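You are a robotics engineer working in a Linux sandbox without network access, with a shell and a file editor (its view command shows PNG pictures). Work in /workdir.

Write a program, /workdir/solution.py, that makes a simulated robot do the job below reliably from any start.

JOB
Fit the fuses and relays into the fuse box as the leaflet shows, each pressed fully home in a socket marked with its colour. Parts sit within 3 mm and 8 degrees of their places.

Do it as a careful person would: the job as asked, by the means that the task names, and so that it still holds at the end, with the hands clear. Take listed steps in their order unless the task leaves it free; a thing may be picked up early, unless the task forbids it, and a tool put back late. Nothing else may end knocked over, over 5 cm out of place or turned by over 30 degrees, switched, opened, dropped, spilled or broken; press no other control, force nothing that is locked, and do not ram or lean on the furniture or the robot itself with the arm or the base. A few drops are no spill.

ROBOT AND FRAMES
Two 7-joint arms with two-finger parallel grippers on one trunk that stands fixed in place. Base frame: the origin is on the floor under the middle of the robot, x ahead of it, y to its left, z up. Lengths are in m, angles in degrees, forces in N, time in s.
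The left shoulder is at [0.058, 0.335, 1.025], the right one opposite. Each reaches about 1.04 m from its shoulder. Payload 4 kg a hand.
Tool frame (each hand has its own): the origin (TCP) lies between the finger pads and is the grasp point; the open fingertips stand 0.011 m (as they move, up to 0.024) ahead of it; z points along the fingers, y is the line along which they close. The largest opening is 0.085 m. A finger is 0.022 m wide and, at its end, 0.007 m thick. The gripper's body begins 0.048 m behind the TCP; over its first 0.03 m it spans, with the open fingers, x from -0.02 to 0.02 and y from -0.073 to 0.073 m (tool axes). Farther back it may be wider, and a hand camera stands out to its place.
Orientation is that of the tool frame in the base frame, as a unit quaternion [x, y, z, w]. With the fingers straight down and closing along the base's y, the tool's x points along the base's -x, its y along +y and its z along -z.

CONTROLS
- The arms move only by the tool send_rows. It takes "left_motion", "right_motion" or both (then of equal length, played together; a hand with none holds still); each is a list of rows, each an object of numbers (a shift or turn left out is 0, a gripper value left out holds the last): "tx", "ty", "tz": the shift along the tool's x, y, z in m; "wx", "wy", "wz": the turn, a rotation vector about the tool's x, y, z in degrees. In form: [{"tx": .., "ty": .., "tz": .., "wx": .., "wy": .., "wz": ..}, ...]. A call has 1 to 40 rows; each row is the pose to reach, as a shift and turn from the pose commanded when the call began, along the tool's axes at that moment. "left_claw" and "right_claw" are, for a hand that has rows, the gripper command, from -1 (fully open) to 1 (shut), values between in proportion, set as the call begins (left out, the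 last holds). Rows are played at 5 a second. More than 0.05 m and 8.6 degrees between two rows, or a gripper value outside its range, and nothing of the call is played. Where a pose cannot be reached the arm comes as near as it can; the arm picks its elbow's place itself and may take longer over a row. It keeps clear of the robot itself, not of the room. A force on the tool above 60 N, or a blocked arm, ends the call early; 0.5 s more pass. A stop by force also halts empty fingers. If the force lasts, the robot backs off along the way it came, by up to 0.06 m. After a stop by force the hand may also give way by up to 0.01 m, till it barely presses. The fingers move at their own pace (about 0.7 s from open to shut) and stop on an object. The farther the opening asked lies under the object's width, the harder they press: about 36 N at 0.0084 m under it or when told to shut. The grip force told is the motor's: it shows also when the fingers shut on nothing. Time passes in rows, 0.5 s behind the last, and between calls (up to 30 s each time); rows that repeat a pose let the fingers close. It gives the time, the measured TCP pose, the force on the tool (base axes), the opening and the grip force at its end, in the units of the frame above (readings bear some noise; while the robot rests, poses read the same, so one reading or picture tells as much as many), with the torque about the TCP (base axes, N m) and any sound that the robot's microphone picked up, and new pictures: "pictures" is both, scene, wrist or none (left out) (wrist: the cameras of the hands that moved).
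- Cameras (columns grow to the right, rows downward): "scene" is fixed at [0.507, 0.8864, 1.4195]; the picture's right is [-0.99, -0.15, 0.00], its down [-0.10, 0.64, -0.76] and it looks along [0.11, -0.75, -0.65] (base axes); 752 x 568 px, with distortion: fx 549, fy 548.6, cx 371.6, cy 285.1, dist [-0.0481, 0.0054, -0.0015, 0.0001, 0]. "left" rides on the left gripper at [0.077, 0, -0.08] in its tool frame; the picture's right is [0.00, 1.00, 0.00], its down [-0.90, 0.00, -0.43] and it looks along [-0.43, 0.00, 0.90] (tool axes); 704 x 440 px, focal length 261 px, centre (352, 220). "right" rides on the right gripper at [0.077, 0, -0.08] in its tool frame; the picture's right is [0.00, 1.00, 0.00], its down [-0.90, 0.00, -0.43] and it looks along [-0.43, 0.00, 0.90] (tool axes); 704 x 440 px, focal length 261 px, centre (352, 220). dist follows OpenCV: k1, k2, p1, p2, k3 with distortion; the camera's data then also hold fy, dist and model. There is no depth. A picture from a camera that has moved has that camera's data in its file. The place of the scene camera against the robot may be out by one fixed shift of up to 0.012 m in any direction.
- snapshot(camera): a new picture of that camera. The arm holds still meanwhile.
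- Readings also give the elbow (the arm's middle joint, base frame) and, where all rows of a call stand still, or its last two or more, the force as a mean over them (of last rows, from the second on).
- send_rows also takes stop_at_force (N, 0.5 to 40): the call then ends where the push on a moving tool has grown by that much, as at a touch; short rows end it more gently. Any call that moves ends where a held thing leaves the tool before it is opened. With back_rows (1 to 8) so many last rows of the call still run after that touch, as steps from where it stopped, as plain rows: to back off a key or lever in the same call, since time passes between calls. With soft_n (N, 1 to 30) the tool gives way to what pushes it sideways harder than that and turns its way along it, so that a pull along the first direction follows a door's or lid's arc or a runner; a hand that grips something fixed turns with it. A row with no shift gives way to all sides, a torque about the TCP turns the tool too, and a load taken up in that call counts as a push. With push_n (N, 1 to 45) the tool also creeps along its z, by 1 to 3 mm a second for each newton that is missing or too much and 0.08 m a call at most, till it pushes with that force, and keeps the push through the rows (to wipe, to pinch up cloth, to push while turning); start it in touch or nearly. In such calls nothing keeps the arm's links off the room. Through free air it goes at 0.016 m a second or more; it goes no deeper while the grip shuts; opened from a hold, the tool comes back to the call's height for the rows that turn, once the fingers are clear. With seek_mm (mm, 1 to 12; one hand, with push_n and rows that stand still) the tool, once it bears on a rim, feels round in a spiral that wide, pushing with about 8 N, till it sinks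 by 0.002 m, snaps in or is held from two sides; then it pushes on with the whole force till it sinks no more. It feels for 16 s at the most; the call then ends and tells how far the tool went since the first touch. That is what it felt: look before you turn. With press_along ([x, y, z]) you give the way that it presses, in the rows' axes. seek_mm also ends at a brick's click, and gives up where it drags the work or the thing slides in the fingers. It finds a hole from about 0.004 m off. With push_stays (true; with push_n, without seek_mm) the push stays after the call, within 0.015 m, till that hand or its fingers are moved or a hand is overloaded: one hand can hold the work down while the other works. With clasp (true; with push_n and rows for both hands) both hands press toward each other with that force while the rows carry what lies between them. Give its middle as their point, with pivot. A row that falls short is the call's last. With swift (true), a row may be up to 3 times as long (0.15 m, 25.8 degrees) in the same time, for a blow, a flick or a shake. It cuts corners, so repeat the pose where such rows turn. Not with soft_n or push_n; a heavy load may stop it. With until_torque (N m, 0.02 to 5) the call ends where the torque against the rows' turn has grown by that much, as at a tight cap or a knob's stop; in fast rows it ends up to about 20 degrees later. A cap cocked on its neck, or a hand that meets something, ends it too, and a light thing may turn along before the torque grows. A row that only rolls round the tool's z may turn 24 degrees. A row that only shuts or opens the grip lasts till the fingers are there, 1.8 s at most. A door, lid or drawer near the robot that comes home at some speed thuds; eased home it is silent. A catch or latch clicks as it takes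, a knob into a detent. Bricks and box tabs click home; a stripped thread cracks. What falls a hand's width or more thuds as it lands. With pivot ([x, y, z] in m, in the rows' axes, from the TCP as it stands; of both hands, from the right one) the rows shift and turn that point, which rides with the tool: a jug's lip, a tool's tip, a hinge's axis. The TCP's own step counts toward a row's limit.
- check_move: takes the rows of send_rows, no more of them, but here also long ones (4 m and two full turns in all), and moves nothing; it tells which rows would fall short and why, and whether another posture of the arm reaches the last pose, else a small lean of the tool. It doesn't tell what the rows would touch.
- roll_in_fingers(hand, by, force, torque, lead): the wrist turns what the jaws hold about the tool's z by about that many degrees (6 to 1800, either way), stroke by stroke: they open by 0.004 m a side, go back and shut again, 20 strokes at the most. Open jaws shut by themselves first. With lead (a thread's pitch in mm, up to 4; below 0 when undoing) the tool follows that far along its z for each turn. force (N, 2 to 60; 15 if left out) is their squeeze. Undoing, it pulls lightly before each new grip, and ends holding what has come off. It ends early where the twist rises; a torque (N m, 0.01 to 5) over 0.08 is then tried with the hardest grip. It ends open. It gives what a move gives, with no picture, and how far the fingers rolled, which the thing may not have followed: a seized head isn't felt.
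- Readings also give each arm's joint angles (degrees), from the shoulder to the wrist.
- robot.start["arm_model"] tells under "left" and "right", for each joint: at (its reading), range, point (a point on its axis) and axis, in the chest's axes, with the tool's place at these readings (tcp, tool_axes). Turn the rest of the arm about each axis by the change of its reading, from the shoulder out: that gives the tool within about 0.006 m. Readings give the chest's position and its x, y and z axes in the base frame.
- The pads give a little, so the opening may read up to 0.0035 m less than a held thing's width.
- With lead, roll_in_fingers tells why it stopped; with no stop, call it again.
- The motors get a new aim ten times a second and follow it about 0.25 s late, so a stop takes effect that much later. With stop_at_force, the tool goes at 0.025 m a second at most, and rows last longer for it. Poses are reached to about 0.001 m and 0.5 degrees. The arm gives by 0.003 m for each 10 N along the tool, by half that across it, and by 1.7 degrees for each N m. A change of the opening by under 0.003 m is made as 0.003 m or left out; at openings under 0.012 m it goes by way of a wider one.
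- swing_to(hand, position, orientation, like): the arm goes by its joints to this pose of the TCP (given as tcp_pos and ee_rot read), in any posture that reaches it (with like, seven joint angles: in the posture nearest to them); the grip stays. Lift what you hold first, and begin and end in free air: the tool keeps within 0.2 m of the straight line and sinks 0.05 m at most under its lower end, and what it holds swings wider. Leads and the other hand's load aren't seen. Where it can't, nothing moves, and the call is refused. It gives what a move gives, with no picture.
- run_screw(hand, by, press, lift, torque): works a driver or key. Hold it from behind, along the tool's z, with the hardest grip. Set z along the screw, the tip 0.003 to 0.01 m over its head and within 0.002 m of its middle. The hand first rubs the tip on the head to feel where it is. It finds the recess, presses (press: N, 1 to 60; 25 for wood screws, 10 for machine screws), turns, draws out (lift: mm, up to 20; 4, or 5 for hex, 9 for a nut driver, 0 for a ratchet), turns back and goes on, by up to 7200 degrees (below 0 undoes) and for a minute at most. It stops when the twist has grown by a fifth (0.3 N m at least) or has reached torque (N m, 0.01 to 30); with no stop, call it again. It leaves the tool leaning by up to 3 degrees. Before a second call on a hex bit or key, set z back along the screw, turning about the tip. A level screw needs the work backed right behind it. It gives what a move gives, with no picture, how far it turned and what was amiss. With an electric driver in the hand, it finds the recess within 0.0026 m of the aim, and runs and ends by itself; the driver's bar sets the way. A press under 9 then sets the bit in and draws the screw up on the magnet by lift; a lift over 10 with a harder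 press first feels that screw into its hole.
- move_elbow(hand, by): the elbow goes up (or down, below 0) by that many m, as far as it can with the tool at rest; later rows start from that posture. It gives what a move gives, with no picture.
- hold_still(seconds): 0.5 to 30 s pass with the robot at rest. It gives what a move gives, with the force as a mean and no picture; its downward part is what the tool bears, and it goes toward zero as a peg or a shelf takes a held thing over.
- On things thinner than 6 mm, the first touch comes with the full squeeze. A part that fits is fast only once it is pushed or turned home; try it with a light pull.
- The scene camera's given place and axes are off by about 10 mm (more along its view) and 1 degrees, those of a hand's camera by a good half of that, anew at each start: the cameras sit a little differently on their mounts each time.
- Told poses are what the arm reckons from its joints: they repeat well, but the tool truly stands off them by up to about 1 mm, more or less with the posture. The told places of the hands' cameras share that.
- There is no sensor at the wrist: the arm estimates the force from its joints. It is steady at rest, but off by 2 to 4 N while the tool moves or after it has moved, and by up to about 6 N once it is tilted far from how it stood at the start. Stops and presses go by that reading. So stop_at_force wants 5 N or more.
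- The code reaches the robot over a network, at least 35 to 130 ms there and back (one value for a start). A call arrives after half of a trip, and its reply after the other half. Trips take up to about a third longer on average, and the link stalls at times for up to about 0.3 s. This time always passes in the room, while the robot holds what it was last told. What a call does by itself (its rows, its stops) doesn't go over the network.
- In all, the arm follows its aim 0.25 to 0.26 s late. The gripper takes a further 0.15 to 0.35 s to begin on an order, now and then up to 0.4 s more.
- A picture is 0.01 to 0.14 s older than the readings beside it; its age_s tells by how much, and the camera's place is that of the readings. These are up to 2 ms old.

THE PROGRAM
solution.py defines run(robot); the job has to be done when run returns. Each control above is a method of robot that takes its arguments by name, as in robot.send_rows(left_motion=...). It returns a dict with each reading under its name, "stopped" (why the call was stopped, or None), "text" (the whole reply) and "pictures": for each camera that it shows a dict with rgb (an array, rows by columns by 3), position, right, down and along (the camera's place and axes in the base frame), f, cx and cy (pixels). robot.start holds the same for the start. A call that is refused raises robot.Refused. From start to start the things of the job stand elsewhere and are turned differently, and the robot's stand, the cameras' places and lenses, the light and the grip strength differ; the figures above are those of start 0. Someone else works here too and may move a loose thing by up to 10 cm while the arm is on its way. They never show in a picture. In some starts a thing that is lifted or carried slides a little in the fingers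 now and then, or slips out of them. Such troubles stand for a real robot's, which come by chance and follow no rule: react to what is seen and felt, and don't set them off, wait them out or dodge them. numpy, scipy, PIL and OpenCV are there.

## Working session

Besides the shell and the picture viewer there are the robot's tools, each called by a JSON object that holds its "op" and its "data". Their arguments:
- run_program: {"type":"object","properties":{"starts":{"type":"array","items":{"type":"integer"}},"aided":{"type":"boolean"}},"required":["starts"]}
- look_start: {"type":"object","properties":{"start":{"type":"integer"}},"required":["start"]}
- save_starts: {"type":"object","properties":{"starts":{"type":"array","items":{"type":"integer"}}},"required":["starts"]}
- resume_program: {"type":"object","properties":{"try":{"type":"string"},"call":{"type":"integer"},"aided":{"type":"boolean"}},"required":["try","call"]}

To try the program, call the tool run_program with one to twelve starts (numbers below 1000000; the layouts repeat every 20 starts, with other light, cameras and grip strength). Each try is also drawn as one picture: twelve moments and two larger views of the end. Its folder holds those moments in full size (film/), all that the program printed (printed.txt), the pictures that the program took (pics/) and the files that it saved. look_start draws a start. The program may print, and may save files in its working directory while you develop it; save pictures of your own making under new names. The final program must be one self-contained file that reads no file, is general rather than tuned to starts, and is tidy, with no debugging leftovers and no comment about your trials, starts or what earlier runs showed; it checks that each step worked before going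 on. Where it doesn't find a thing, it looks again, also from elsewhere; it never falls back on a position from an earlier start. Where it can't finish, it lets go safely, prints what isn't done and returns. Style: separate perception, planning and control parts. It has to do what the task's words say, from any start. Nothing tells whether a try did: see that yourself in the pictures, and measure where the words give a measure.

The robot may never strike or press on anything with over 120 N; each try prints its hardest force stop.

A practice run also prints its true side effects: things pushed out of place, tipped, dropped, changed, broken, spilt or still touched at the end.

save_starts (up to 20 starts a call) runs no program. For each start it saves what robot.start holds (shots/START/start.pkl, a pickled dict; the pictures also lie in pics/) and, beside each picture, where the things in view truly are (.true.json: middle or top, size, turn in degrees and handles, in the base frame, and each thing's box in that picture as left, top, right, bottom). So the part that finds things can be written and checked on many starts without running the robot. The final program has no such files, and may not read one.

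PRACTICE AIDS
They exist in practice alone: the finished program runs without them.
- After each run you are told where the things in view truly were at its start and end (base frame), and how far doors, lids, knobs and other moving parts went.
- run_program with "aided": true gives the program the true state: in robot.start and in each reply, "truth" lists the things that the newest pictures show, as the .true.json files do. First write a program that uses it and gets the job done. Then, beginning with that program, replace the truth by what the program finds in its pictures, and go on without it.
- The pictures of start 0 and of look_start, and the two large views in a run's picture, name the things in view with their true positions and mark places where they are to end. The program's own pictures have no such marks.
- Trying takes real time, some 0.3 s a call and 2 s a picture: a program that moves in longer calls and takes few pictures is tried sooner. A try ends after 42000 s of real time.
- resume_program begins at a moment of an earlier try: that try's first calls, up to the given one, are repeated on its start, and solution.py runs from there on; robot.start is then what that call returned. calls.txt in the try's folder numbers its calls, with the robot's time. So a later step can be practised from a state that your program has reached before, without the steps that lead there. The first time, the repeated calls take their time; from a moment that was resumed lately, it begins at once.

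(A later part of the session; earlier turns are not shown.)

```bash
cd /workdir && wc -l dev/src/*.py dev/*.py && cat dev/src/a_model.py
```

```text
   278 dev/src/a_model.py
   217 dev/src/b_box.py
   325 dev/src/c_parts.py
   209 dev/src/d_kin.py
   130 dev/src/f_arm.py
    82 dev/src/g_job.py
    27 dev/ba.py
    50 dev/base.py
     7 dev/build.py
    18 dev/cam.py
    26 dev/debug.py
     6 dev/dump.py
    22 dev/ev.py
    22 dev/g0.py
    46 dev/kin.py
    52 dev/load.py
    13 dev/mont.py
    15 dev/show.py
  1241 dev/sol.py
     7 dev/stats.py
  2793 total
"""Fit the fuses and relays into the fuse box, in the leaflet's order.

Each part is found with the hand cameras, taken by its edges with the hand held low, stood on its
blades, aimed at its socket while the other hand's camera watches, and pushed until it snaps home.
A part that cannot be taken that way where it lies is first laid down on a free spot of the tray.

The file has four parts: models, perception, planning and control.
"""
import itertools
from dataclasses import dataclass
from functools import cached_property, lru_cache

import cv2
import numpy as np
from scipy.optimize import least_squares, linear_sum_assignment
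from scipy.spatial.transform import Rotation

# ======================================================================================
# Models: poses, parts, the box on its tray, the gripper
# ======================================================================================

MM = 0.001
UP = np.array([0.0, 0.0, 1.0])
HANDS = {"left": 1, "right": -1}
NO_POINTS = np.empty((0, 3))


def unit(v):
    v = np.asarray(v, float)
    return v / np.maximum(np.linalg.norm(v, axis=-1, keepdims=True), 1e-12)


def turn(rotvec):
    """Rotation matrices of rotation vectors (radians), of any leading shape."""
    rotvec = np.asarray(rotvec, float)
    return Rotation.from_rotvec(rotvec.reshape(-1, 3)).as_matrix().reshape(rotvec.shape[:-1] + (3, 3))


def turn_of(rot):
    """Rotation vectors (radians) of rotation matrices."""
    return Rotation.from_matrix(rot.reshape(-1, 3, 3)).as_rotvec().reshape(rot.shape[:-1])


def about(axis, degrees):
    return turn(np.radians(degrees)[..., None] * np.asarray(axis, float))


def pose(rot=np.eye(3), place=(0, 0, 0)):
    """4 x 4 poses from rotations and places, broadcast against each other."""
    rot, place = np.asarray(rot, float), np.asarray(place, float)
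    out = np.zeros(np.broadcast_shapes(rot.shape[:-2], place.shape[:-1]) + (4, 4))
    out[..., :3, :3], out[..., :3, 3], out[..., 3, 3] = rot, place, 1
    return out


def inverse(frame):
    rot = np.swapaxes(frame[..., :3, :3], -1, -2)
    return pose(rot, -(rot @ frame[..., :3, 3:])[..., 0])


def apply(frame, points):
    """Points (n x 3) carried by one pose or by each of many."""
    return points @ np.swapaxes(frame[..., :3, :3], -1, -2) + frame[..., None, :3, 3]


def shifted(frame, by):
    return pose(frame[..., :3, :3], frame[..., :3, 3] + by)


def gap_between(a, b):
    """Distance (m) and angle (degrees) between two poses."""
    return (np.linalg.norm(a[:3, 3] - b[:3, 3]),
            np.degrees(np.linalg.norm(turn_of(a[:3, :3].T @ b[:3, :3]))))


def tool_axes(heading, tilt, camera_up=True):
    """Tool leaning from straight down by tilt toward heading (degrees), its camera above or below."""
    down = np.diag([1.0, -1.0, -1.0]) if camera_up else np.diag([-1.0, 1.0, -1.0])
    return about(UP, heading) @ about([0, -1, 0], tilt) @ down


@dataclass(frozen=True)
class Block:
    """A cuboid along the axes of its frame."""
    low: tuple
    high: tuple

    @classmethod
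    def mm(cls, xs, ys, zs):
        spans = np.sort(np.array([xs, ys, zs], float)) * MM
        return cls(tuple(spans[:, 0]), tuple(spans[:, 1]))

    @property
    def corners(self):
        return np.array(list(itertools.product(*zip(self.low, self.high))))

    def holds(self, points, margin=0.0):
        return ((points > np.subtract(self.low, margin)) & (points < np.add(self.high, margin))).all(-1)

    def skin(self, step):
        """Points on the surface, about step apart."""
        axes = [np.linspace(a, b, int(np.ceil((b - a) / step)) + 1) for a, b in zip(self.low, self.high)]
        grid = np.array(list(itertools.product(*axes)))
        return grid[(np.isclose(grid, self.low) | np.isclose(grid, self.high)).any(1)]


@dataclass(frozen=True)
class Kind:
    """A sort of part. Its frame: origin in the middle of the body, x toward the blades, y across them."""
    name: str
    body: Block
    blades: tuple
    nubs: tuple
    collar: tuple
    turns: int

    @property
    def half(self):
        return np.array(self.body.high)

    @property
    def tip(self):
        return self.blades[0].high[0]

    @property
    def plug(self):
        """The cuboid round all the blades."""
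        corners = np.vstack([b.corners for b in self.blades])
        return Block(tuple(corners.min(0)), tuple(corners.max(0)))

    @property
    def symmetries(self):
        return pose(about([1, 0, 0], np.arange(self.turns) * 360.0 / self.turns))


def fuse_kind(name, half, tip, blade_span, nub_tip, collar):
    x, y, z = half
    return Kind(name, Block.mm((-x, x), (-y, y), (-z, z)),
                tuple(Block.mm((x, tip), np.multiply(s, blade_span), (-0.4, 0.4)) for s in (1, -1)),
                (Block.mm((x, nub_tip), (-blade_span[0], blade_span[0]), (-0.8, 0.8)),),
                tuple(np.multiply(collar, MM)), 2)


SMALL = fuse_kind("fuse", (6.15, 9.5, 2.5), 12.85, (2.1, 7.4), 11.5, (10.5, 4.4, 7.7))
LARGE = fuse_kind("large fuse", (10.7, 14.1, 4.5), 23.4, (3.7, 11.8), 21.0, (15.4, 5.8, 13.4))
RELAY = Kind("relay", Block.mm((-13.1, 13.1), (-13.9, 13.9), (-13.9, 13.9)),
             tuple(Block.mm((13.1, 24.6), *spans) for s in (1, -1)
                   for spans in (((-3.2, 3.2), (7.1 * s, 8.3 * s)), ((7.1 * s, 8.3 * s), (-3.2, 3.2)))),
             (), (14.55 * MM, 14.55 * MM, 12.5 * MM), 4)
KINDS = (RELAY, LARGE, SMALL)


@dataclass(eq=False)
class Socket:
    """A socket in the box frame: origin in the middle of the box's top, x away from the robot, z up."""
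    kind: Kind
    colour: str
    place: tuple
    label: tuple
    step: int
    filled: bool = False

    def __str__(self):
        return f"{self.colour} {self.kind.name} (step {self.step})"

    @property
    def seat(self):
        """Pose of a part that is home."""
        blades_down = np.array([[0, 1, 0], [0, 0, -1], [-1, 0, 0]])
        return pose(blades_down, [*self.place, self.kind.collar[2] + self.kind.half[0]])

    @property
    def collar(self):
        (x, y), (hx, hy, top) = self.place, self.kind.collar
        return Block((x - hx, y - hy, 0.0), (x + hx, y + hy, top))

    @property
    def part_block(self):
        """The body of a part that is home."""
        corners = apply(self.seat, self.kind.body.corners)
        return Block(tuple(corners.min(0)), tuple(corners.max(0)))

    @property
    def bright_blocks(self):
        """The label, and the fitted part or else the mouth with its contacts."""
        (x, y, hx, hy), collar = self.label, self.collar
        mouth = Block((*collar.low[:2], collar.high[2]), collar.high)
        return [Block((x - hx, y - hy, 0.0), (x + hx, y + hy, 0.0)), self.part_block if self.filled else mouth]


def box_blocks(sockets):
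    """What stands on the box."""
    return [socket.collar for socket in sockets] + [socket.part_block for socket in sockets if socket.filled]


def leaflet_sockets():
    """The sockets in the leaflet's order, each with its label (middle and half sizes)."""
    rows = [(RELAY, colour, (53.8, y), (33.0, y, hx, hy), 2)
            for colour, y, hx, hy in (("purple", -90, 3.9, 12.0), ("yellow", -30, 4.85, 10.1),
                                      ("green", 30, 4.3, 9.9), ("grey", 90, 4.7, 12.15))]
    rows += [(LARGE, colour, (x, y), (x - 6.05, y + 15.05 * side, 4.75, 7.77), 3)
             for colour, x, y, side in (("red", 1.9, -56.2, 1), ("orange", -48.1, -56.2, 1),
                                        ("orange", 1.9, -86.2, -1), ("blue", -48.1, -86.2, -1))]
    for step, x, colours in ((4, -4.3, "yellow tan green red blue"), (5, -50.4, "green yellow tan blue red")):
        for y, colour in zip(-4.15 + 26.07 * np.arange(5), colours.split()):
            rows.append((SMALL, colour, (x, y), (x - 18.1, y, 4.77, 5.53 if colour == "tan" else 7.8), step))
    return [Socket(kind, colour, tuple(np.multiply(place, MM)), tuple(np.multiply(label, MM)), step)
            for kind, colour, place, label, step in rows]


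@dataclass(eq=False)
class Part:
    """A loose part: its pose in the box frame, how well it was seen, and its paint."""
    kind: Kind
    frame: np.ndarray
    quality: float
    paint: complex
    colour: str = ""
    failures: int = 0

    def __str__(self):
        return f"{self.colour} {self.kind.name}"

    @property
    def place(self):
        return self.frame[:3, 3]

    def overlaps(self, other):
        """Whether the two could not both be where they were seen."""
        for a, b in ((self, other), (other, self)):
            core = np.vstack([0.55 * a.kind.body.corners, np.zeros(3)])
            points = apply(inverse(b.frame) @ a.frame, core)
            if b.kind.body.holds(points).any() or b.kind.plug.holds(points, 2 * MM)[-1]:
                return True
        return False


TABLE_Z, FLOOR_Z = -44 * MM, -39 * MM
TRAY = Block.mm((-159, 180.5), (-420, 420), (-44, -31))
TRAY_FLOOR = Block.mm((-149, 170.5), (-410, 410), (-44, -39))
RIMS = [Block.mm(xs, ys, (-44, -31)) for xs, ys in (((-159, -149), (-420, 420)), ((170.5, 180.5), (-420, 420)),
                                                    ((-159, 180.5), (410, 420)), ((-159, 180.5), (-420, -410)))]
RAILS = ([Block.mm((x - 2.7, x + 2.7), (184.6, 364.7), (-39, -30)) for x in (40.3, 31.9, -19.6, -28.1, -79.6, -88.2)]
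         + [Block.mm((x - 2.7, x + 2.7), (-385, -180), (-39, z))
            for x, z in ((14.7, -25.8), (-10, -25.8), (-72.4, -24.6), (-82.9, -24.6))])
PLATE = Block.mm((-94, 98), (-140, 140), (-39, -34))
HOUSING = Block.mm((-78.5, 82.5), (-118, 118), (-34, 0))
FITTINGS = ([Block.mm((x - 5, x + 5), (y - 5, y + 5), (-34, -30)) for x in (-53, 57) for y in (-130, 130)]
            + [Block.mm((82, 103), (y - 12, y + 12), (-34, -8)) for y in (-60, 60)])
WORK_AREA = Block.mm((-215, 200), (-680, 680), (-44, 60))

FULL_OPENING = 0.0853
CAMERA_IN_TOOL = pose(np.array([[0, 1, 0], [-0.903, 0, -0.4296], [-0.4296, 0, 0.903]]).T, [0.077, 0, -0.08])
HAND_BODY = [Block.mm((-20, 20), (-40, 40), (-95, -55)), Block.mm((-37, 37), (-22, 22), (-230, -92)),
             Block.mm((-24, 24), (-38, 38), (-230, -92)), Block.mm((-53, -30), (-21, 21), (-119, -80)),
             Block.mm((56, 89), (-21, 21), (-113, -80)), Block.mm((37, 73), (-46, 46), (-180, -120)),
             Block.mm((-44, 44), (-44, 44), (-350, -230))]


def fingertip_z(opening):
    """How far the fingertips stand ahead of the TCP; the fingers swing on links."""
    return np.sqrt(0.0575 ** 2 - (0.037 - (FULL_OPENING - opening) / 2) ** 2) - 0.033


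def finger_blocks(opening):
    """The pads with their backs, and the links that carry them."""
    y, z = opening / 2 / MM, fingertip_z(opening) / MM
    pads, links = [], []
    for s in (1, -1):
        pads += [Block.mm((-11, 11), (s * y, s * (y + 7.2)), (z - 37.5, z)),
                 Block.mm((-7.5, 7.5), (s * (y + 7), s * (y + 12.5)), (z - 42, z - 5))]
        links += [Block.mm((-17, 17), (s * y, s * (y + 13)), (z - 58, z - 39)),
                  Block.mm((-19.5, 19.5), (s * y * 0.7, s * (y + 10)), (z - 75, z - 56)),
                  Block.mm((-19.5, 19.5), (s * min(y, 7), s * (y + 10)), (-85, z - 75)),
                  Block.mm((-14, 14), (s * (y + 12), s * (y + 33)), (z - 62, z - 44)),
                  Block.mm((-14, 14), (s * (y + 12), s * max(y + 33, 52)), (z - 80, z - 60)),
                  Block.mm((-14, 14), (s * 35, s * max(y + 33, 64)), (-94, z - 78))]
    return pads, links
```

```bash
cd /workdir && cat dev/src/b_box.py
```

```text
# ======================================================================================
# Perception: pictures, the box, the cameras' mounts
# ======================================================================================

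def nudged(frame, by):
    """The frame moved by a shift and a turn (six numbers) along its own axes."""
    return frame @ pose(turn(by[..., 3:]), by[..., :3])


def sample(image, pixels):
    """The image's values at pixel places of any leading shape."""
    flat = np.asarray(pixels, np.float32).reshape(-1, 2)
    grid = np.pad(flat, ((0, -len(flat) % 512 + 512), (0, 0))).reshape(-1, 512, 2)
    values = cv2.remap(image, grid, None, cv2.INTER_LINEAR, borderMode=cv2.BORDER_REPLICATE)
    return values.reshape((-1,) + image.shape[2:])[:len(flat)].reshape(pixels.shape[:-1] + image.shape[2:])


class View:
    """A hand camera's picture. camera is its pose in the box frame; free marks what the robot does not hide."""

    def __init__(self, picture, camera):
        self.camera, self.focal = camera, picture["f"]
        self.centre = np.array([picture["cx"], picture["cy"]]) - 0.5
        self.rgb = picture["rgb"]
        self.colour = cv2.GaussianBlur(self.rgb.astype(np.float32), (0, 0), 0.6)
        self.light = self.colour.max(2)
        self.free = np.pad(np.ones(np.subtract(self.light.shape, 6), np.float32), 3)

    @cached_property
    def grain(self):
        """The direction of the colour edges near each pixel, as a vector at twice their angle."""
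        dx, dy = (cv2.Sobel(self.colour, cv2.CV_32F, *order, scale=1 / 8) for order in ((1, 0), (0, 1)))
        doubled = np.stack([(dx * dx - dy * dy).sum(2), 2 * (dx * dy).sum(2)], -1)
        return cv2.GaussianBlur(doubled / ((dx * dx + dy * dy).sum(2)[..., None] + 12 ** 2), (0, 0), 1.2)

    @cached_property
    def white(self):
        """The colour cast, taken from the grey tray."""
        spots = np.array(list(itertools.product(np.linspace(-0.14, 0.16, 16), np.linspace(-0.4, 0.4, 41), [FLOOR_Z])))
        values = sample(self.colour, self.project(spots[self.sees(spots)]))
        values = values[(values.min(1) > 50) & (values.max(1) < 235)]
        return np.median(values / values.mean(1, keepdims=True), 0) if len(values) > 10 else np.ones(3)

    def project(self, points, camera=None):
        """Pixel places of points; those behind the camera land far outside the picture."""
        camera = self.camera if camera is None else camera
        local = (points - camera[:3, 3]) @ camera[:3, :3]
        return local[..., :2] * self.focal / np.maximum(local[..., 2:], 1e-4) + self.centre

    def on_level(self, pixels, z):
        """The points at height z that the pixels show."""
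        rays = np.concatenate([(pixels - self.centre) / self.focal, np.ones(np.shape(pixels)[:-1] + (1,))], -1)
        rays = rays @ self.camera[:3, :3].T
        return self.camera[:3, 3] + rays * (z - self.camera[2, 3]) / np.minimum(rays[..., 2:], -1e-6)

    def sees(self, points):
        return sample(self.free, self.project(points)) > 0.99

    def silhouette(self, blocks, frame=np.eye(4), margin=0):
        """The pixels that the blocks cover."""
        mask = np.zeros(self.light.shape, np.uint8)
        for block in blocks:
            corners = apply(frame, block.corners)
            if ((corners - self.camera[:3, 3]) @ self.camera[:3, 2]).min() > 0.002:
                cv2.fillConvexPoly(mask, cv2.convexHull(np.int32(self.project(corners) * 8)), 1, shift=3)
        return cv2.dilate(mask, np.ones((2 * margin + 1,) * 2, np.uint8)) > 0

    def hide(self, blocks, frame, margin):
        self.free[self.silhouette(blocks, frame, margin)] = 0

    def hide_spheres(self, middles, radii):
        depths = (middles - self.camera[:3, 3]) @ self.camera[:3, 2]
        for pixel, depth, radius in zip(self.project(middles), depths, radii):
            if depth > radius:
                size = radius / depth * np.hypot(self.focal, np.linalg.norm(pixel - self.centre))
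                cv2.circle(self.free, tuple(int(c) for c in pixel), int(size), 0, -1)


class Outline:
    """Points along straight edges of a model, each with a neighbour along the edge and one toward its dark side."""

    def __init__(self, edges, count):
        start, end, dark = (np.array(column, float) for column in zip(*edges))
        share = np.linspace(0.17, 0.83, count)[:, None, None]
        self.points = (start + share * (end - start)).reshape(-1, 3)
        self.ahead = self.points + 0.1 * MM * np.tile(unit(end - start), (count, 1))
        self.aside = self.points + 0.1 * MM * np.tile(dark, (count, 1))

    def find(self, view, camera, reach):
        """The edges as seen within reach (pixels) of where the camera pose (model frame) puts them."""
        pixels = view.project(self.points, camera)
        along = unit(view.project(self.ahead, camera) - pixels)
        across = along[:, ::-1] * [-1, 1]
        across *= np.sign(((view.project(self.aside, camera) - pixels) * across).sum(1, keepdims=True))
        steps = np.arange(-reach - 0.75, reach + 0.8, 0.25)
        lines = pixels[:, None] + steps[:, None] * across[:, None]
        profile = np.mean([sample(view.light, lines + side * along[:, None]) for side in (-1, 0, 1)], 0)
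        drop, steps = profile[:, :-6] - profile[:, 6:], steps[3:-3]
        offset, strength = peak(drop * np.exp(-0.5 * (steps / reach) ** 2), drop, steps)
        keep = strength > 12
        return Edges(view, self.points[keep], (pixels + offset[:, None] * across)[keep], across[keep])


def peak(ranking, values, steps):
    """Place (between steps) and height of the peak of values that ranks first, along the last axis."""
    index = np.clip(ranking.argmax(-1), 1, len(steps) - 2)
    before, top, after = (np.take_along_axis(values, index[..., None] + k, -1)[..., 0] for k in (-1, 0, 1))
    between = np.clip(0.5 * (before - after) / np.minimum(before - 2 * top + after, -1e-6), -1, 1)
    return steps[index] + between * (steps[1] - steps[0]), top


@dataclass
class Edges:
    """Model points with the pixel lines on which they were seen."""
    view: View
    points: np.ndarray
    pixels: np.ndarray
    across: np.ndarray

    def misses(self, camera):
        return ((self.view.project(self.points, camera) - self.pixels) * self.across).sum(1)

    def only(self, keep):
        return Edges(self.view, self.points[keep], self.pixels[keep], self.across[keep])


def label_edges(socket):
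    x, y, hx, hy = socket.label
    return ([((x + s * hx, y - hy, 0), (x + s * hx, y + hy, 0), (s, 0, 0)) for s in (1, -1)]
            + [((x - hx, y + s * hy, 0), (x + hx, y + s * hy, 0), (0, s, 0)) for s in (1, -1)])


LABELS = Outline([edge for socket in leaflet_sockets() for edge in label_edges(socket)], 4)


def pad_outline(opening):
    """The edges of the finger pads that stand dark against whatever the hand's camera looks at."""
    y, z, x = opening / 2, fingertip_z(opening), 11 * MM
    return Outline([edge for s in (1, -1) for edge in (((x, s * y, z), (-x, s * y, z), (0, s, 0)),
                                                       ((-x, s * y, z), (-x, s * y, z - 0.03), (1, 0, 0)))], 8)


def in_line_of_sight(eye, points, blocks):
    """Which points no block hides from the eye."""
    low, high = (np.array(side)[:, None] for side in zip(*((b.low, b.high) for b in blocks)))
    ray = points - eye
    ends = np.stack([low - eye, high - eye]) / np.where(np.abs(ray) < 1e-9, 1e-9, ray)
    enter, leave = ends.min(0).max(-1), ends.max(0).min(-1)
    return ~((enter < leave) & (enter < 0.999) & (leave > 0)).any(0)


def search_box(view, heights, yaws):
    """The pose (in the view's frame) at which the pattern of labels matches best, and how well."""
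    cell, half = 2 * MM, np.array([0.078, 0.116])
    pattern = np.zeros(np.int32(2 * half / cell * 4), np.float32)
    for socket in leaflet_sockets():
        middle, size = np.split(np.array(socket.label), 2)
        (x0, y0), (x1, y1) = np.int32(np.round((half + [middle - size, middle + size]) / cell * 4))
        pattern[x0:x1, y0:y1] = 1
    pattern = cv2.GaussianBlur(cv2.resize(pattern, None, fx=0.25, fy=0.25, interpolation=cv2.INTER_AREA), (0, 0), 0.8)
    middle = view.on_level(view.centre, 0.0)
    xs, ys = np.arange(-0.25, 0.25, cell), np.arange(-0.36, 0.36, cell)
    grid = np.stack(np.meshgrid(xs, ys, [0.0], indexing="ij"), -1)[:, :, 0]
    best = (-1.0, None)
    for z, yaw in itertools.product(heights, yaws):
        plane = pose(about(UP, yaw), middle + z * UP)
        flat = sample(view.light, view.project(grid, inverse(plane) @ view.camera))
        flat = flat - cv2.GaussianBlur(flat, (0, 0), 6)
        _, score, _, (j, i) = cv2.minMaxLoc(cv2.matchTemplate(flat, pattern, cv2.TM_CCOEFF_NORMED))
        if score > best[0]:
            best = (score, plane @ pose(place=[*(np.array([xs[i], ys[j]]) + half - cell / 2), 0]))
    return best[1], best[0]


def fit_to_labels(view, blocks, reaches=(4, 2.5, 1.5), trust=2 * MM):
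    """Sets the view's camera pose by the labels that it shows. Returns their edges, or None if too few match."""
    guess, move = view.camera, np.zeros(6)
    doubt = np.array([1, 1, 1, 3, 3, 3]) * trust
    shown = view.sees(LABELS.points) & in_line_of_sight(guess[:3, 3], LABELS.points, blocks)
    for reach in reaches:
        edges = LABELS.find(view, nudged(guess, move), reach)
        edges = edges.only(view.sees(edges.points) & in_line_of_sight(guess[:3, 3], edges.points, blocks))
        if len(edges.points) < 25:
            return None
        move = least_squares(lambda m: np.r_[edges.misses(nudged(guess, m)), 0.5 * m / doubt], move,
                             loss="cauchy", f_scale=reach / 5, x_scale=doubt).x
    close = np.abs(edges.misses(nudged(guess, move))) < 0.7
    if close.sum() < max(25, 0.4 * shown.sum()):
        return None
    view.camera = nudged(guess, move)
    return edges.only(close)


def calibrate(sights, opening):
    """The camera's mount and the robot's base in the box frame, from (told tool pose, label edges) pairs.

    The finger pads, seen in the same pictures, pin the mount down once it is roughly known.
    """
    base = sights[0][1].view.camera @ inverse(sights[0][0] @ CAMERA_IN_TOOL)
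    doubt = np.repeat([0.03, 0.02, 0.03, 0.02], 3)
    move, pads = np.zeros(12), []

    def frames(m):
        return nudged(CAMERA_IN_TOOL, m[:6]), nudged(np.eye(4), m[6:]) @ base

    def misses(m):
        mount, stand = frames(m)
        return np.concatenate([edges.misses(stand @ tool @ mount) for tool, edges in sights]
                              + [2 * edges.misses(mount) for edges in pads] + [m / doubt, stand[2, :2] / 0.0004])

    for reach in (6, 3, 2, None):
        move = least_squares(misses, move, loss="soft_l1", f_scale=0.5, x_scale=doubt).x
        if reach:
            pads = [pad_outline(opening).find(edges.view, frames(move)[0], reach) for _, edges in sights]
    return (*frames(move), float(np.median(np.abs(misses(move)))))
```

```bash
cd /workdir && cat dev/src/c_parts.py
```

```text
# ======================================================================================
# Perception: the parts
# ======================================================================================

class Shape:
    """The edges of a kind of part, to be matched with pictures in many poses at once."""

    def __init__(self, kind):
        self.kind, half, axes, edges = kind, kind.half, np.eye(3), []
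        for a, b, c in ((0, 1, 2), (1, 2, 0), (2, 0, 1)):
            for sb, sc in itertools.product((1, -1), repeat=2):
                middle, way = sb * half[b] * axes[b] + sc * half[c] * axes[c], half[a] * axes[a]
                edges.append((middle - way, middle + way, b + 3 * (sb < 0), c + 3 * (sc < 0)))
        for plate in kind.blades + kind.nubs:
            low, high = np.array(plate.low), np.array(plate.high)
            thin = np.argmin(high - low)
            low[thin] = high[thin] = (low[thin] + high[thin]) / 2
            root_a, tip_a, tip_b, root_b = low, [high[0], *low[1:]], high, [low[0], *high[1:]]
            sides = [(root_a, tip_a), (root_b, tip_b)] if plate in kind.blades else []
            edges += [(np.array(start), np.array(end), 6, 7) for start, end in [(tip_a, tip_b), *sides]]
        rows, spacing = [], np.linalg.norm(half) / 3.6
        for start, end, *faces in edges:
            length = np.linalg.norm(end - start)
            count = max(2, round(length / spacing))
            rows += [(start + share * (end - start), (end - start) / length, faces, length / count / MM)
                     for share in np.linspace(0.5, count - 0.5, count) / count * 0.9 + 0.05]
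        self.points, self.ways, self.faces, self.lengths = (np.array(column) for column in zip(*rows))
        self.on_blades = self.faces[:, 0] == 6
        self.normals = np.vstack([axes, -axes])
        self.narrow = np.tile([2 * np.delete(half, a).min() for a in range(3)], 2)

    def facing(self, eyes):
        """For eyes in the part's frame: the narrow side of each face as an angle, below zero for back faces."""
        sights = eyes[:, None] - self.normals * self.kind.half
        return (sights * self.normals).sum(-1) / (sights ** 2).sum(-1) * self.narrow

    def project(self, frames, view):
        """Points (box frame), pixels, directions across the edges, and the edge length that each point shows."""
        eyes = apply(inverse(frames), view.camera[None, :3, 3])[:, 0]
        shown = np.hstack([self.facing(eyes) * view.focal > 2, np.tile([True, False], (len(frames), 1))])
        weight = np.array([0.0, 1.0, 0.5])[shown[:, self.faces].sum(-1)] * self.lengths
        ray = self.points[self.on_blades] - eyes[:, None]
        ends = (np.array([-1, 1])[:, None, None, None] * self.kind.half - eyes[:, None]) / (ray + 1e-12)
        weight[:, self.on_blades] *= ends.min(0).max(-1) > np.minimum(ends.max(0).min(-1), 1)
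        points = apply(frames, self.points)
        pixels = view.project(points)
        along = view.project(apply(frames, self.points + MM * self.ways)) - pixels
        depth = np.maximum((points - view.camera[:3, 3]) @ view.camera[:3, 2], MM)
        weight *= np.minimum(np.linalg.norm(along, axis=-1) * depth / view.focal / MM, 1)
        weight *= sample(view.free, pixels) > 0.99
        return points, pixels, unit(along)[..., ::-1] * [-1, 1], weight

    def rough_scores(self, frames, shifts, views):
        """A score with a wide basin for each pose and shift: how well the pictures' edges line up with the model's."""
        total = np.zeros((len(frames), len(shifts)))
        for view in views:
            _, pixels, across, weight = self.project(frames, view)
            moves = np.float32(view.project(frames[0, :3, 3] + shifts) - view.project(frames[0, :3, 3]))
            which, point = np.nonzero(weight > 0)
            u, v = across[which, point].T
            grain = sample(view.grain, np.float32(pixels[which, point])[:, None] + moves)
            doubled = np.float32(np.stack([u * u - v * v, 2 * u * v], 1) * weight[which, point, None])
            np.add.at(total, which, (grain @ doubled[..., None])[..., 0])
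        return total

    def match(self, frames, view, reach):
        """For each edge point: how far the nearest colour edge lies across it, and how clear that edge is."""
        points, pixels, across, weight = self.project(frames, view)
        used = weight > 0
        steps = np.arange(-reach - 1.25, reach + 1.3, 0.5)
        lines, along = pixels[used][:, None] + steps[:, None] * across[used][:, None], across[used][:, ::-1] * [-1, 1]
        profile = sample(view.colour, lines + 0.8 * along[:, None]) + sample(view.colour, lines - 0.8 * along[:, None])
        rise, steps = np.linalg.norm(profile[:, 3:] - profile[:, :-3], axis=-1) / 2, steps[1:-2] + 0.25
        tops = np.pad((rise[:, 1:-1] >= rise[:, :-2]) & (rise[:, 1:-1] >= rise[:, 2:]), ((0, 0), (1, 1)))
        clear = tops * rise ** 2 / (rise ** 2 + 14 ** 2)
        ranking = clear * rise ** 0.25 * np.exp(-0.5 * (steps / reach) ** 2)
        offsets, clarity = np.zeros((2,) + weight.shape)
        offsets[used] = peak(ranking, rise, steps)[0]
        clarity[used] = np.take_along_axis(clear, ranking.argmax(1)[:, None], 1)[:, 0]
        return points, across, weight, offsets, clarity

    def refine(self, frames, views, doubt, reaches=(4, 3, 2, 1.5), axes=np.eye(3)):
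        """Poses moved onto the edges. doubt: how far each may be off, as shifts and turns along the axes."""
        guess, frames = frames, frames.copy()
        spread = np.kron(np.eye(2), axes) / np.asarray(doubt)[..., None, :]
        prior = spread @ np.swapaxes(spread, -1, -2)
        for reach in reaches:
            slopes, wanted, trust = [], [], []
            for view in views:
                points, across, weight, offsets, clarity = self.match(frames, view, reach)
                local = (points - view.camera[:3, 3]) @ view.camera[:3, :3]
                depth = np.maximum(local[..., 2:], MM)
                slope = np.concatenate([across, -(across * local[..., :2]).sum(-1, keepdims=True) / depth], -1)
                slope = (slope * view.focal / depth) @ view.camera[:3, :3].T
                slopes.append(np.concatenate([slope, np.cross(points - frames[:, None, :3, 3], slope)], -1))
                wanted.append(offsets)
                trust.append(weight / self.lengths.max() * clarity)
            slopes, wanted, trust = (np.concatenate(each, 1) for each in (slopes, wanted, trust))
            drift = np.hstack([frames[:, :3, 3] - guess[:, :3, 3],
                               turn_of(frames[:, :3, :3] @ guess[:, :3, :3].transpose(0, 2, 1))])[..., None]
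            move = np.zeros((len(frames), 6, 1))
            for _ in range(4):
                left = wanted - (slopes @ move)[..., 0]
                weighed = slopes.transpose(0, 2, 1) * (trust / (1 + (3 * left / reach) ** 2))[:, None]
                move = np.linalg.solve(weighed @ slopes + prior, weighed @ wanted[..., None] - prior @ drift)
            frames = pose(turn(move[:, 3:, 0]) @ frames[:, :3, :3], frames[:, :3, 3] + move[:, :3, 0])
        return frames

    def scores(self, frames, views):
        """Edge length (mm, per view) that the pictures confirm, less what they deny; and the share confirmed."""
        confirmed, shown = np.zeros((2, len(frames)))
        for view in views:
            _, _, weight, offsets, clarity = self.match(frames, view, 2)
            confirmed += (weight * clarity * np.exp(-0.5 * (offsets / 0.9) ** 2)).sum(1)
            shown += weight.sum(1)
        return (confirmed - 0.4 * shown) / len(views), confirmed / (shown + 12)

    def face_pixels(self, frame, view):
        """Pixels spread over each face of the body that the view shows well."""
        shown = self.facing(apply(inverse(frame), view.camera[None, :3, 3]))[0] * view.focal > 4
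        grid = np.array(list(itertools.product(np.linspace(-0.65, 0.65, 4), repeat=2)))
        faces = [np.insert(grid, i % 3, 1 - 2 * (i // 3), axis=1) * self.kind.half for i in np.flatnonzero(shown)]
        faces = [view.project(apply(frame, face)) for face in faces]
        return [pixels[sample(view.free, pixels) > 0.99] for pixels in faces]


SHAPES = {kind: Shape(kind) for kind in KINDS}
LOOSE = np.array([6 * MM] * 3 + [0.3] * 3)
LEVEL = np.array([6 * MM, 6 * MM, 0.15 * MM, 0.005, 0.005, 0.3])


def tones(rgb):
    """Lightness and two colour differences, all little changed by shade."""
    r, g, b = np.moveaxis(rgb, -1, 0)
    total = r + g + b + 90
    return np.stack([0.4 * np.log(total), 2.4 * (r - g) / total, 2.4 * ((r + g) / 2 - b) / total], -1)


def oddity(view, sockets):
    """How much each pixel of a view from above differs from both its row and its column, from 0 to 1.

    Rails, rims, grain and table edges all run along one of the two, so little but the parts is left.
    On the black box, whatever is bright and not a label, a contact or a fitted part is odd.
    """
    image, free = tones(cv2.GaussianBlur(view.colour, (0, 0), 1.0))[::2, ::2], view.free[::2, ::2]
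    step, taps = round(0.95 / (view.camera[2, 3] - FLOOR_Z)), 8
    (height, width), pad = free.shape, step * taps
    wide = np.pad(np.where(free[..., None] > 0, image, np.nan), ((pad, pad), (pad, pad), (0, 0)), constant_values=np.nan)
    differences = []
    for down, right in ((0, step), (step, 0)):
        line = np.sort(np.stack([wide[pad + k * down:][:height, pad + k * right:][:, :width]
                                 for k in range(-taps, taps + 1)], -1), -1)
        median = np.take_along_axis(line, np.isfinite(line).sum(-1, keepdims=True) // 2, -1)[..., 0]
        differences.append(np.linalg.norm(image - median, axis=-1))
    odd = cv2.resize(np.float32(np.nan_to_num(np.minimum(*differences))), view.free.shape[::-1])
    odd = odd / (odd + 0.07)
    box = view.silhouette([HOUSING, *FITTINGS, *box_blocks(sockets)], margin=2)
    if (box * view.free).any():
        black = np.median(view.light[box * view.free > 0])
        odd[box] = np.clip((view.light[box] - 1.4 * black - 35) / 50, 0, 0.9)
        odd[view.silhouette(FITTINGS + [block for socket in sockets for block in socket.bright_blocks], margin=2)] = 0
    return odd * view.free


def ground_z(points):
    on_tray = ((points[..., :2] > TRAY.low[:2]) & (points[..., :2] < TRAY.high[:2])).all(-1)
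    on_box = ((points[..., :2] > HOUSING.low[:2]) & (points[..., :2] < HOUSING.high[:2])).all(-1)
    return np.where(on_box, 0.0, np.where(on_tray, FLOOR_Z, TABLE_Z))


def rest_height(kind, rot):
    """How high the middle of a part so turned lies over its lowest point."""
    return -(rot[..., 2, :] @ np.vstack([kind.body.corners, kind.plug.corners]).T).min(-1)


def attitudes(kind):
    """How a part may lie: flat, on its blades, on its head, leaning, on its side."""
    pitches = (0, 90, -90) if kind is RELAY else (0, 90, -90, -45)
    return [about([0, 1, 0], pitch) for pitch in pitches] + ([] if kind is RELAY else [about([1, 0, 0], 90)])


def levelled(kind, frames):
    """The nearest poses that rest squarely on the ground."""
    tops = np.argmax(np.abs(frames[:, 2, :3]), 1)
    ups = frames[np.arange(len(frames)), :3, tops]
    ups = ups * np.sign(ups[:, 2:])
    rot = turn(unit(np.cross(ups, UP)) * np.arccos(np.clip(ups[:, 2:], -1, 1))) @ frames[:, :3, :3]
    return pose(rot, np.column_stack([frames[:, :2, 3], ground_z(frames[:, :3, 3]) + rest_height(kind, rot)]))


def settle(kind, frames, views, reaches=(3, 2, 1.5)):
    """The best of the poses after fitting, with its scores; one that rests squarely is preferred."""
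    shape = SHAPES[kind]
    loose = shape.refine(frames, views, LOOSE, reaches)
    frames = np.concatenate([shape.refine(levelled(kind, np.concatenate([frames, loose])), views, LEVEL, reaches), loose])
    scores, shares = shape.scores(frames, views)
    lowest = frames[:, 2, 3] - rest_height(kind, frames[:, :3, :3]) - TABLE_Z
    scores[-len(loose):] -= 0.12 * np.abs(scores[-len(loose):]) + 2 + np.maximum(-lowest[-len(loose):] / MM - 2, 0) * 5
    scores -= 14 * np.maximum(frames[:, 2, 0], 0)
    best = scores.argmax()
    return frames[best], scores[best], shares[best]


def fit_part(kind, spot, views):
    """The pose in which a part of this kind near the spot best explains the views, with its scores."""
    shape, steps = SHAPES[kind], round(kind.tip / 0.0036)
    shifts = np.array(list(itertools.product(range(-steps, steps + 1), range(-steps, steps + 1), [0]))) * 2.8 * MM
    chosen = []
    for lying in attitudes(kind):
        span = 360 if abs(lying[2, 0]) < 0.9 else 360 / kind.turns
        frames = pose(about(UP, np.arange(0, span, 15.0)) @ lying, [*spot[:2], ground_z(spot) + rest_height(kind, lying)])
        rough = shape.rough_scores(frames, shifts, views)
        turns = np.argsort(-rough.max(1))[:5 if not chosen else 2]
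        chosen.append(shifted(frames[turns], shifts[rough[turns].argmax(1)]))
    frames = shape.refine(np.concatenate(chosen), views, LOOSE * [1, 1, 0.3, 0.3, 0.3, 1], (4, 3, 2))
    best = frames[np.argsort(-shape.scores(frames, views)[0])[:2]]
    flips = [np.eye(3), about(UP, 180)] + ([about(axis, s) for axis in (UP, [0, 1, 0]) for s in (90, -90)]
                                           if kind is RELAY else [])
    return settle(kind, (best[:, None] @ pose(np.array(flips))).reshape(-1, 4, 4), views)


def paint(kind, frame, views):
    """The body's colour as a complex number: hue as its angle, saturation as its size.

    Glare and overexposure only ever bleach, so the most saturated pixels tell the most.
    """
    found = []
    for view in views:
        inside = cv2.erode(np.uint8(view.silhouette([kind.body], frame)), np.ones((3, 3), np.uint8)) * view.free > 0
        values = view.colour[inside]
        values = values[(values.max(1) < 243) & (values.max(1) > 30)] / view.white
        if len(values) > 12:
            r, g, b = values.T
            chroma = (r - (g + b) / 2 + 0.866j * (g - b)) / (values.max(1) + 12)
            found.append(chroma[np.abs(chroma) >= np.percentile(np.abs(chroma), 50)])
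    means = sorted((np.median(some.real) + 1j * np.median(some.imag) for some in found), key=abs)
    return np.mean(means[-2:]) if means else 0j


PAINTS = {SMALL: {"red": (2, 0.75), "tan": (42, 0.36), "yellow": (55, 0.75), "green": (132, 0.6), "blue": (-153, 0.65)},
          LARGE: {"red": (2, 0.8), "orange": (25, 0.75), "blue": (-143, 0.7)},
          RELAY: {"purple": (-93, 0.5), "yellow": (46, 0.75), "green": (128, 0.55), "grey": (0, 0.0)}}


def colour_cost(kind, colour, seen):
    """How unlike the named colour the seen paint is; about 1 is ordinary."""
    hue, saturation = PAINTS[kind][colour]
    if not saturation:
        return (abs(seen) / 0.15) ** 2
    return (np.degrees(np.angle(seen * np.exp(-1j * np.radians(hue)))) / 12) ** 2 + ((abs(seen) - saturation) / 0.17) ** 2


def likeness(kind, frame, views, odd):
    """How much the faces look like those of a part: evenly coloured and unlike the ground."""
    faces = [(view, pixels) for view in views for pixels in SHAPES[kind].face_pixels(frame, view) if len(pixels) > 7]
    if not faces:
        return 0.0
    colours = [sample(view.colour, pixels) for view, pixels in faces]
    even = np.mean([np.mean(np.linalg.norm(each - np.median(each, 0), axis=1) < 25) for each in colours])
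    return min(even / 0.7, 1) * min(np.mean([sample(odd[view], pixels).mean() for view, pixels in faces]) / 0.5, 1)


def nearest_views(spot, views, blocks, count=4):
    around = spot + 0.008 * np.array([[1, 1, 0], [1, -1, 0], [-1, 1, 0], [-1, -1, 0]])
    showing = [view for view in views
               if (view.sees(around) & in_line_of_sight(view.camera[:3, 3], around, blocks)).sum() >= 3]
    return sorted(showing, key=lambda view: np.linalg.norm(view.camera[:3, 3] - spot))[:count]


def find_parts(views, sockets, area, tries):
    """Fits a part at each spot of the area that stands out in the views from above, the most striking first."""
    xs, ys = (np.arange(low, high, 2 * MM) for low, high in zip(area.low[:2], area.high[:2]))
    grid = np.stack(np.meshgrid(xs, ys, [0.0], indexing="ij"), -1)[:, :, 0]
    grid[..., 2] = ground_z(grid)
    layers = [(grid + 0.005 * UP, 2.2), (grid + 0.018 * UP, 4.5)]
    odd = {view: oddity(view, sockets) for view in views}
    left = {view: image.copy() for view, image in odd.items()}
    pixels = [{view: np.float32(view.project(points)) for view in views} for points, _ in layers]
    counts = [sum(sample(view.free, layer[view]) for view in views) for layer in pixels]
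    spent, parts, stale = np.zeros(grid.shape[:2], bool), [], True
    for _ in range(tries):
        if stale:
            maps = np.array([cv2.GaussianBlur(sum(sample(left[view], layer[view]) for view in views) / (count + 0.3),
                                              (0, 0), size) * (1 + size / 10)
                             for layer, count, (_, size) in zip(pixels, counts, layers)])
        level, i, j = np.unravel_index(np.argmax(maps * ~spent), maps.shape)
        spot, stale = layers[level][0][i, j], False
        if maps[level, i, j] < 0.3:
            break
        spent |= np.linalg.norm(grid[..., :2] - spot[:2], axis=-1) < 0.011
        some = nearest_views(spot, views, [HOUSING])
        if len(some) < 2:
            continue
        fits = [(kind, *fit_part(kind, spot, some)) for kind in KINDS]
        dbg("seed", spot=spot, strength=maps[level, i, j], fits=[(f[2], f[3]) for f in fits], views=len(some))
        for kind, frame, score, share in fits:
            quality = share * (0.6 + 0.4 * likeness(kind, frame, some, odd))
            if quality > 0.45:
                parts.append((score * quality, Part(kind, frame, quality, paint(kind, frame, some))))
            if quality > 0.58 and score == max(fit[2] for fit in fits):
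                stale = True
                for view in views:
                    left[view][view.silhouette([kind.body, kind.plug], frame, 3)] = 0
    kept = []
    for _, part in sorted(parts, key=lambda entry: -entry[0]):
        if not any(part.overlaps(other) for other in kept):
            kept.append(part)
    return kept


def name_parts(finds, sockets):
    """The finds that best make up the parts for the open sockets, each given its colour."""
    wanted = [socket for socket in sockets if not socket.filled]
    costs = np.full((len(wanted), len(finds) + len(wanted)), 30.0)
    for (i, socket), (j, find) in itertools.product(enumerate(wanted), enumerate(finds)):
        fits = find.kind is socket.kind
        costs[i, j] = colour_cost(find.kind, socket.colour, find.paint) + 50 * (0.8 - find.quality) if fits else 99
    parts = []
    for i, j in zip(*linear_sum_assignment(costs)):
        if j < len(finds):
            finds[j].colour = wanted[i].colour
            parts.append(finds[j])
    return parts
```

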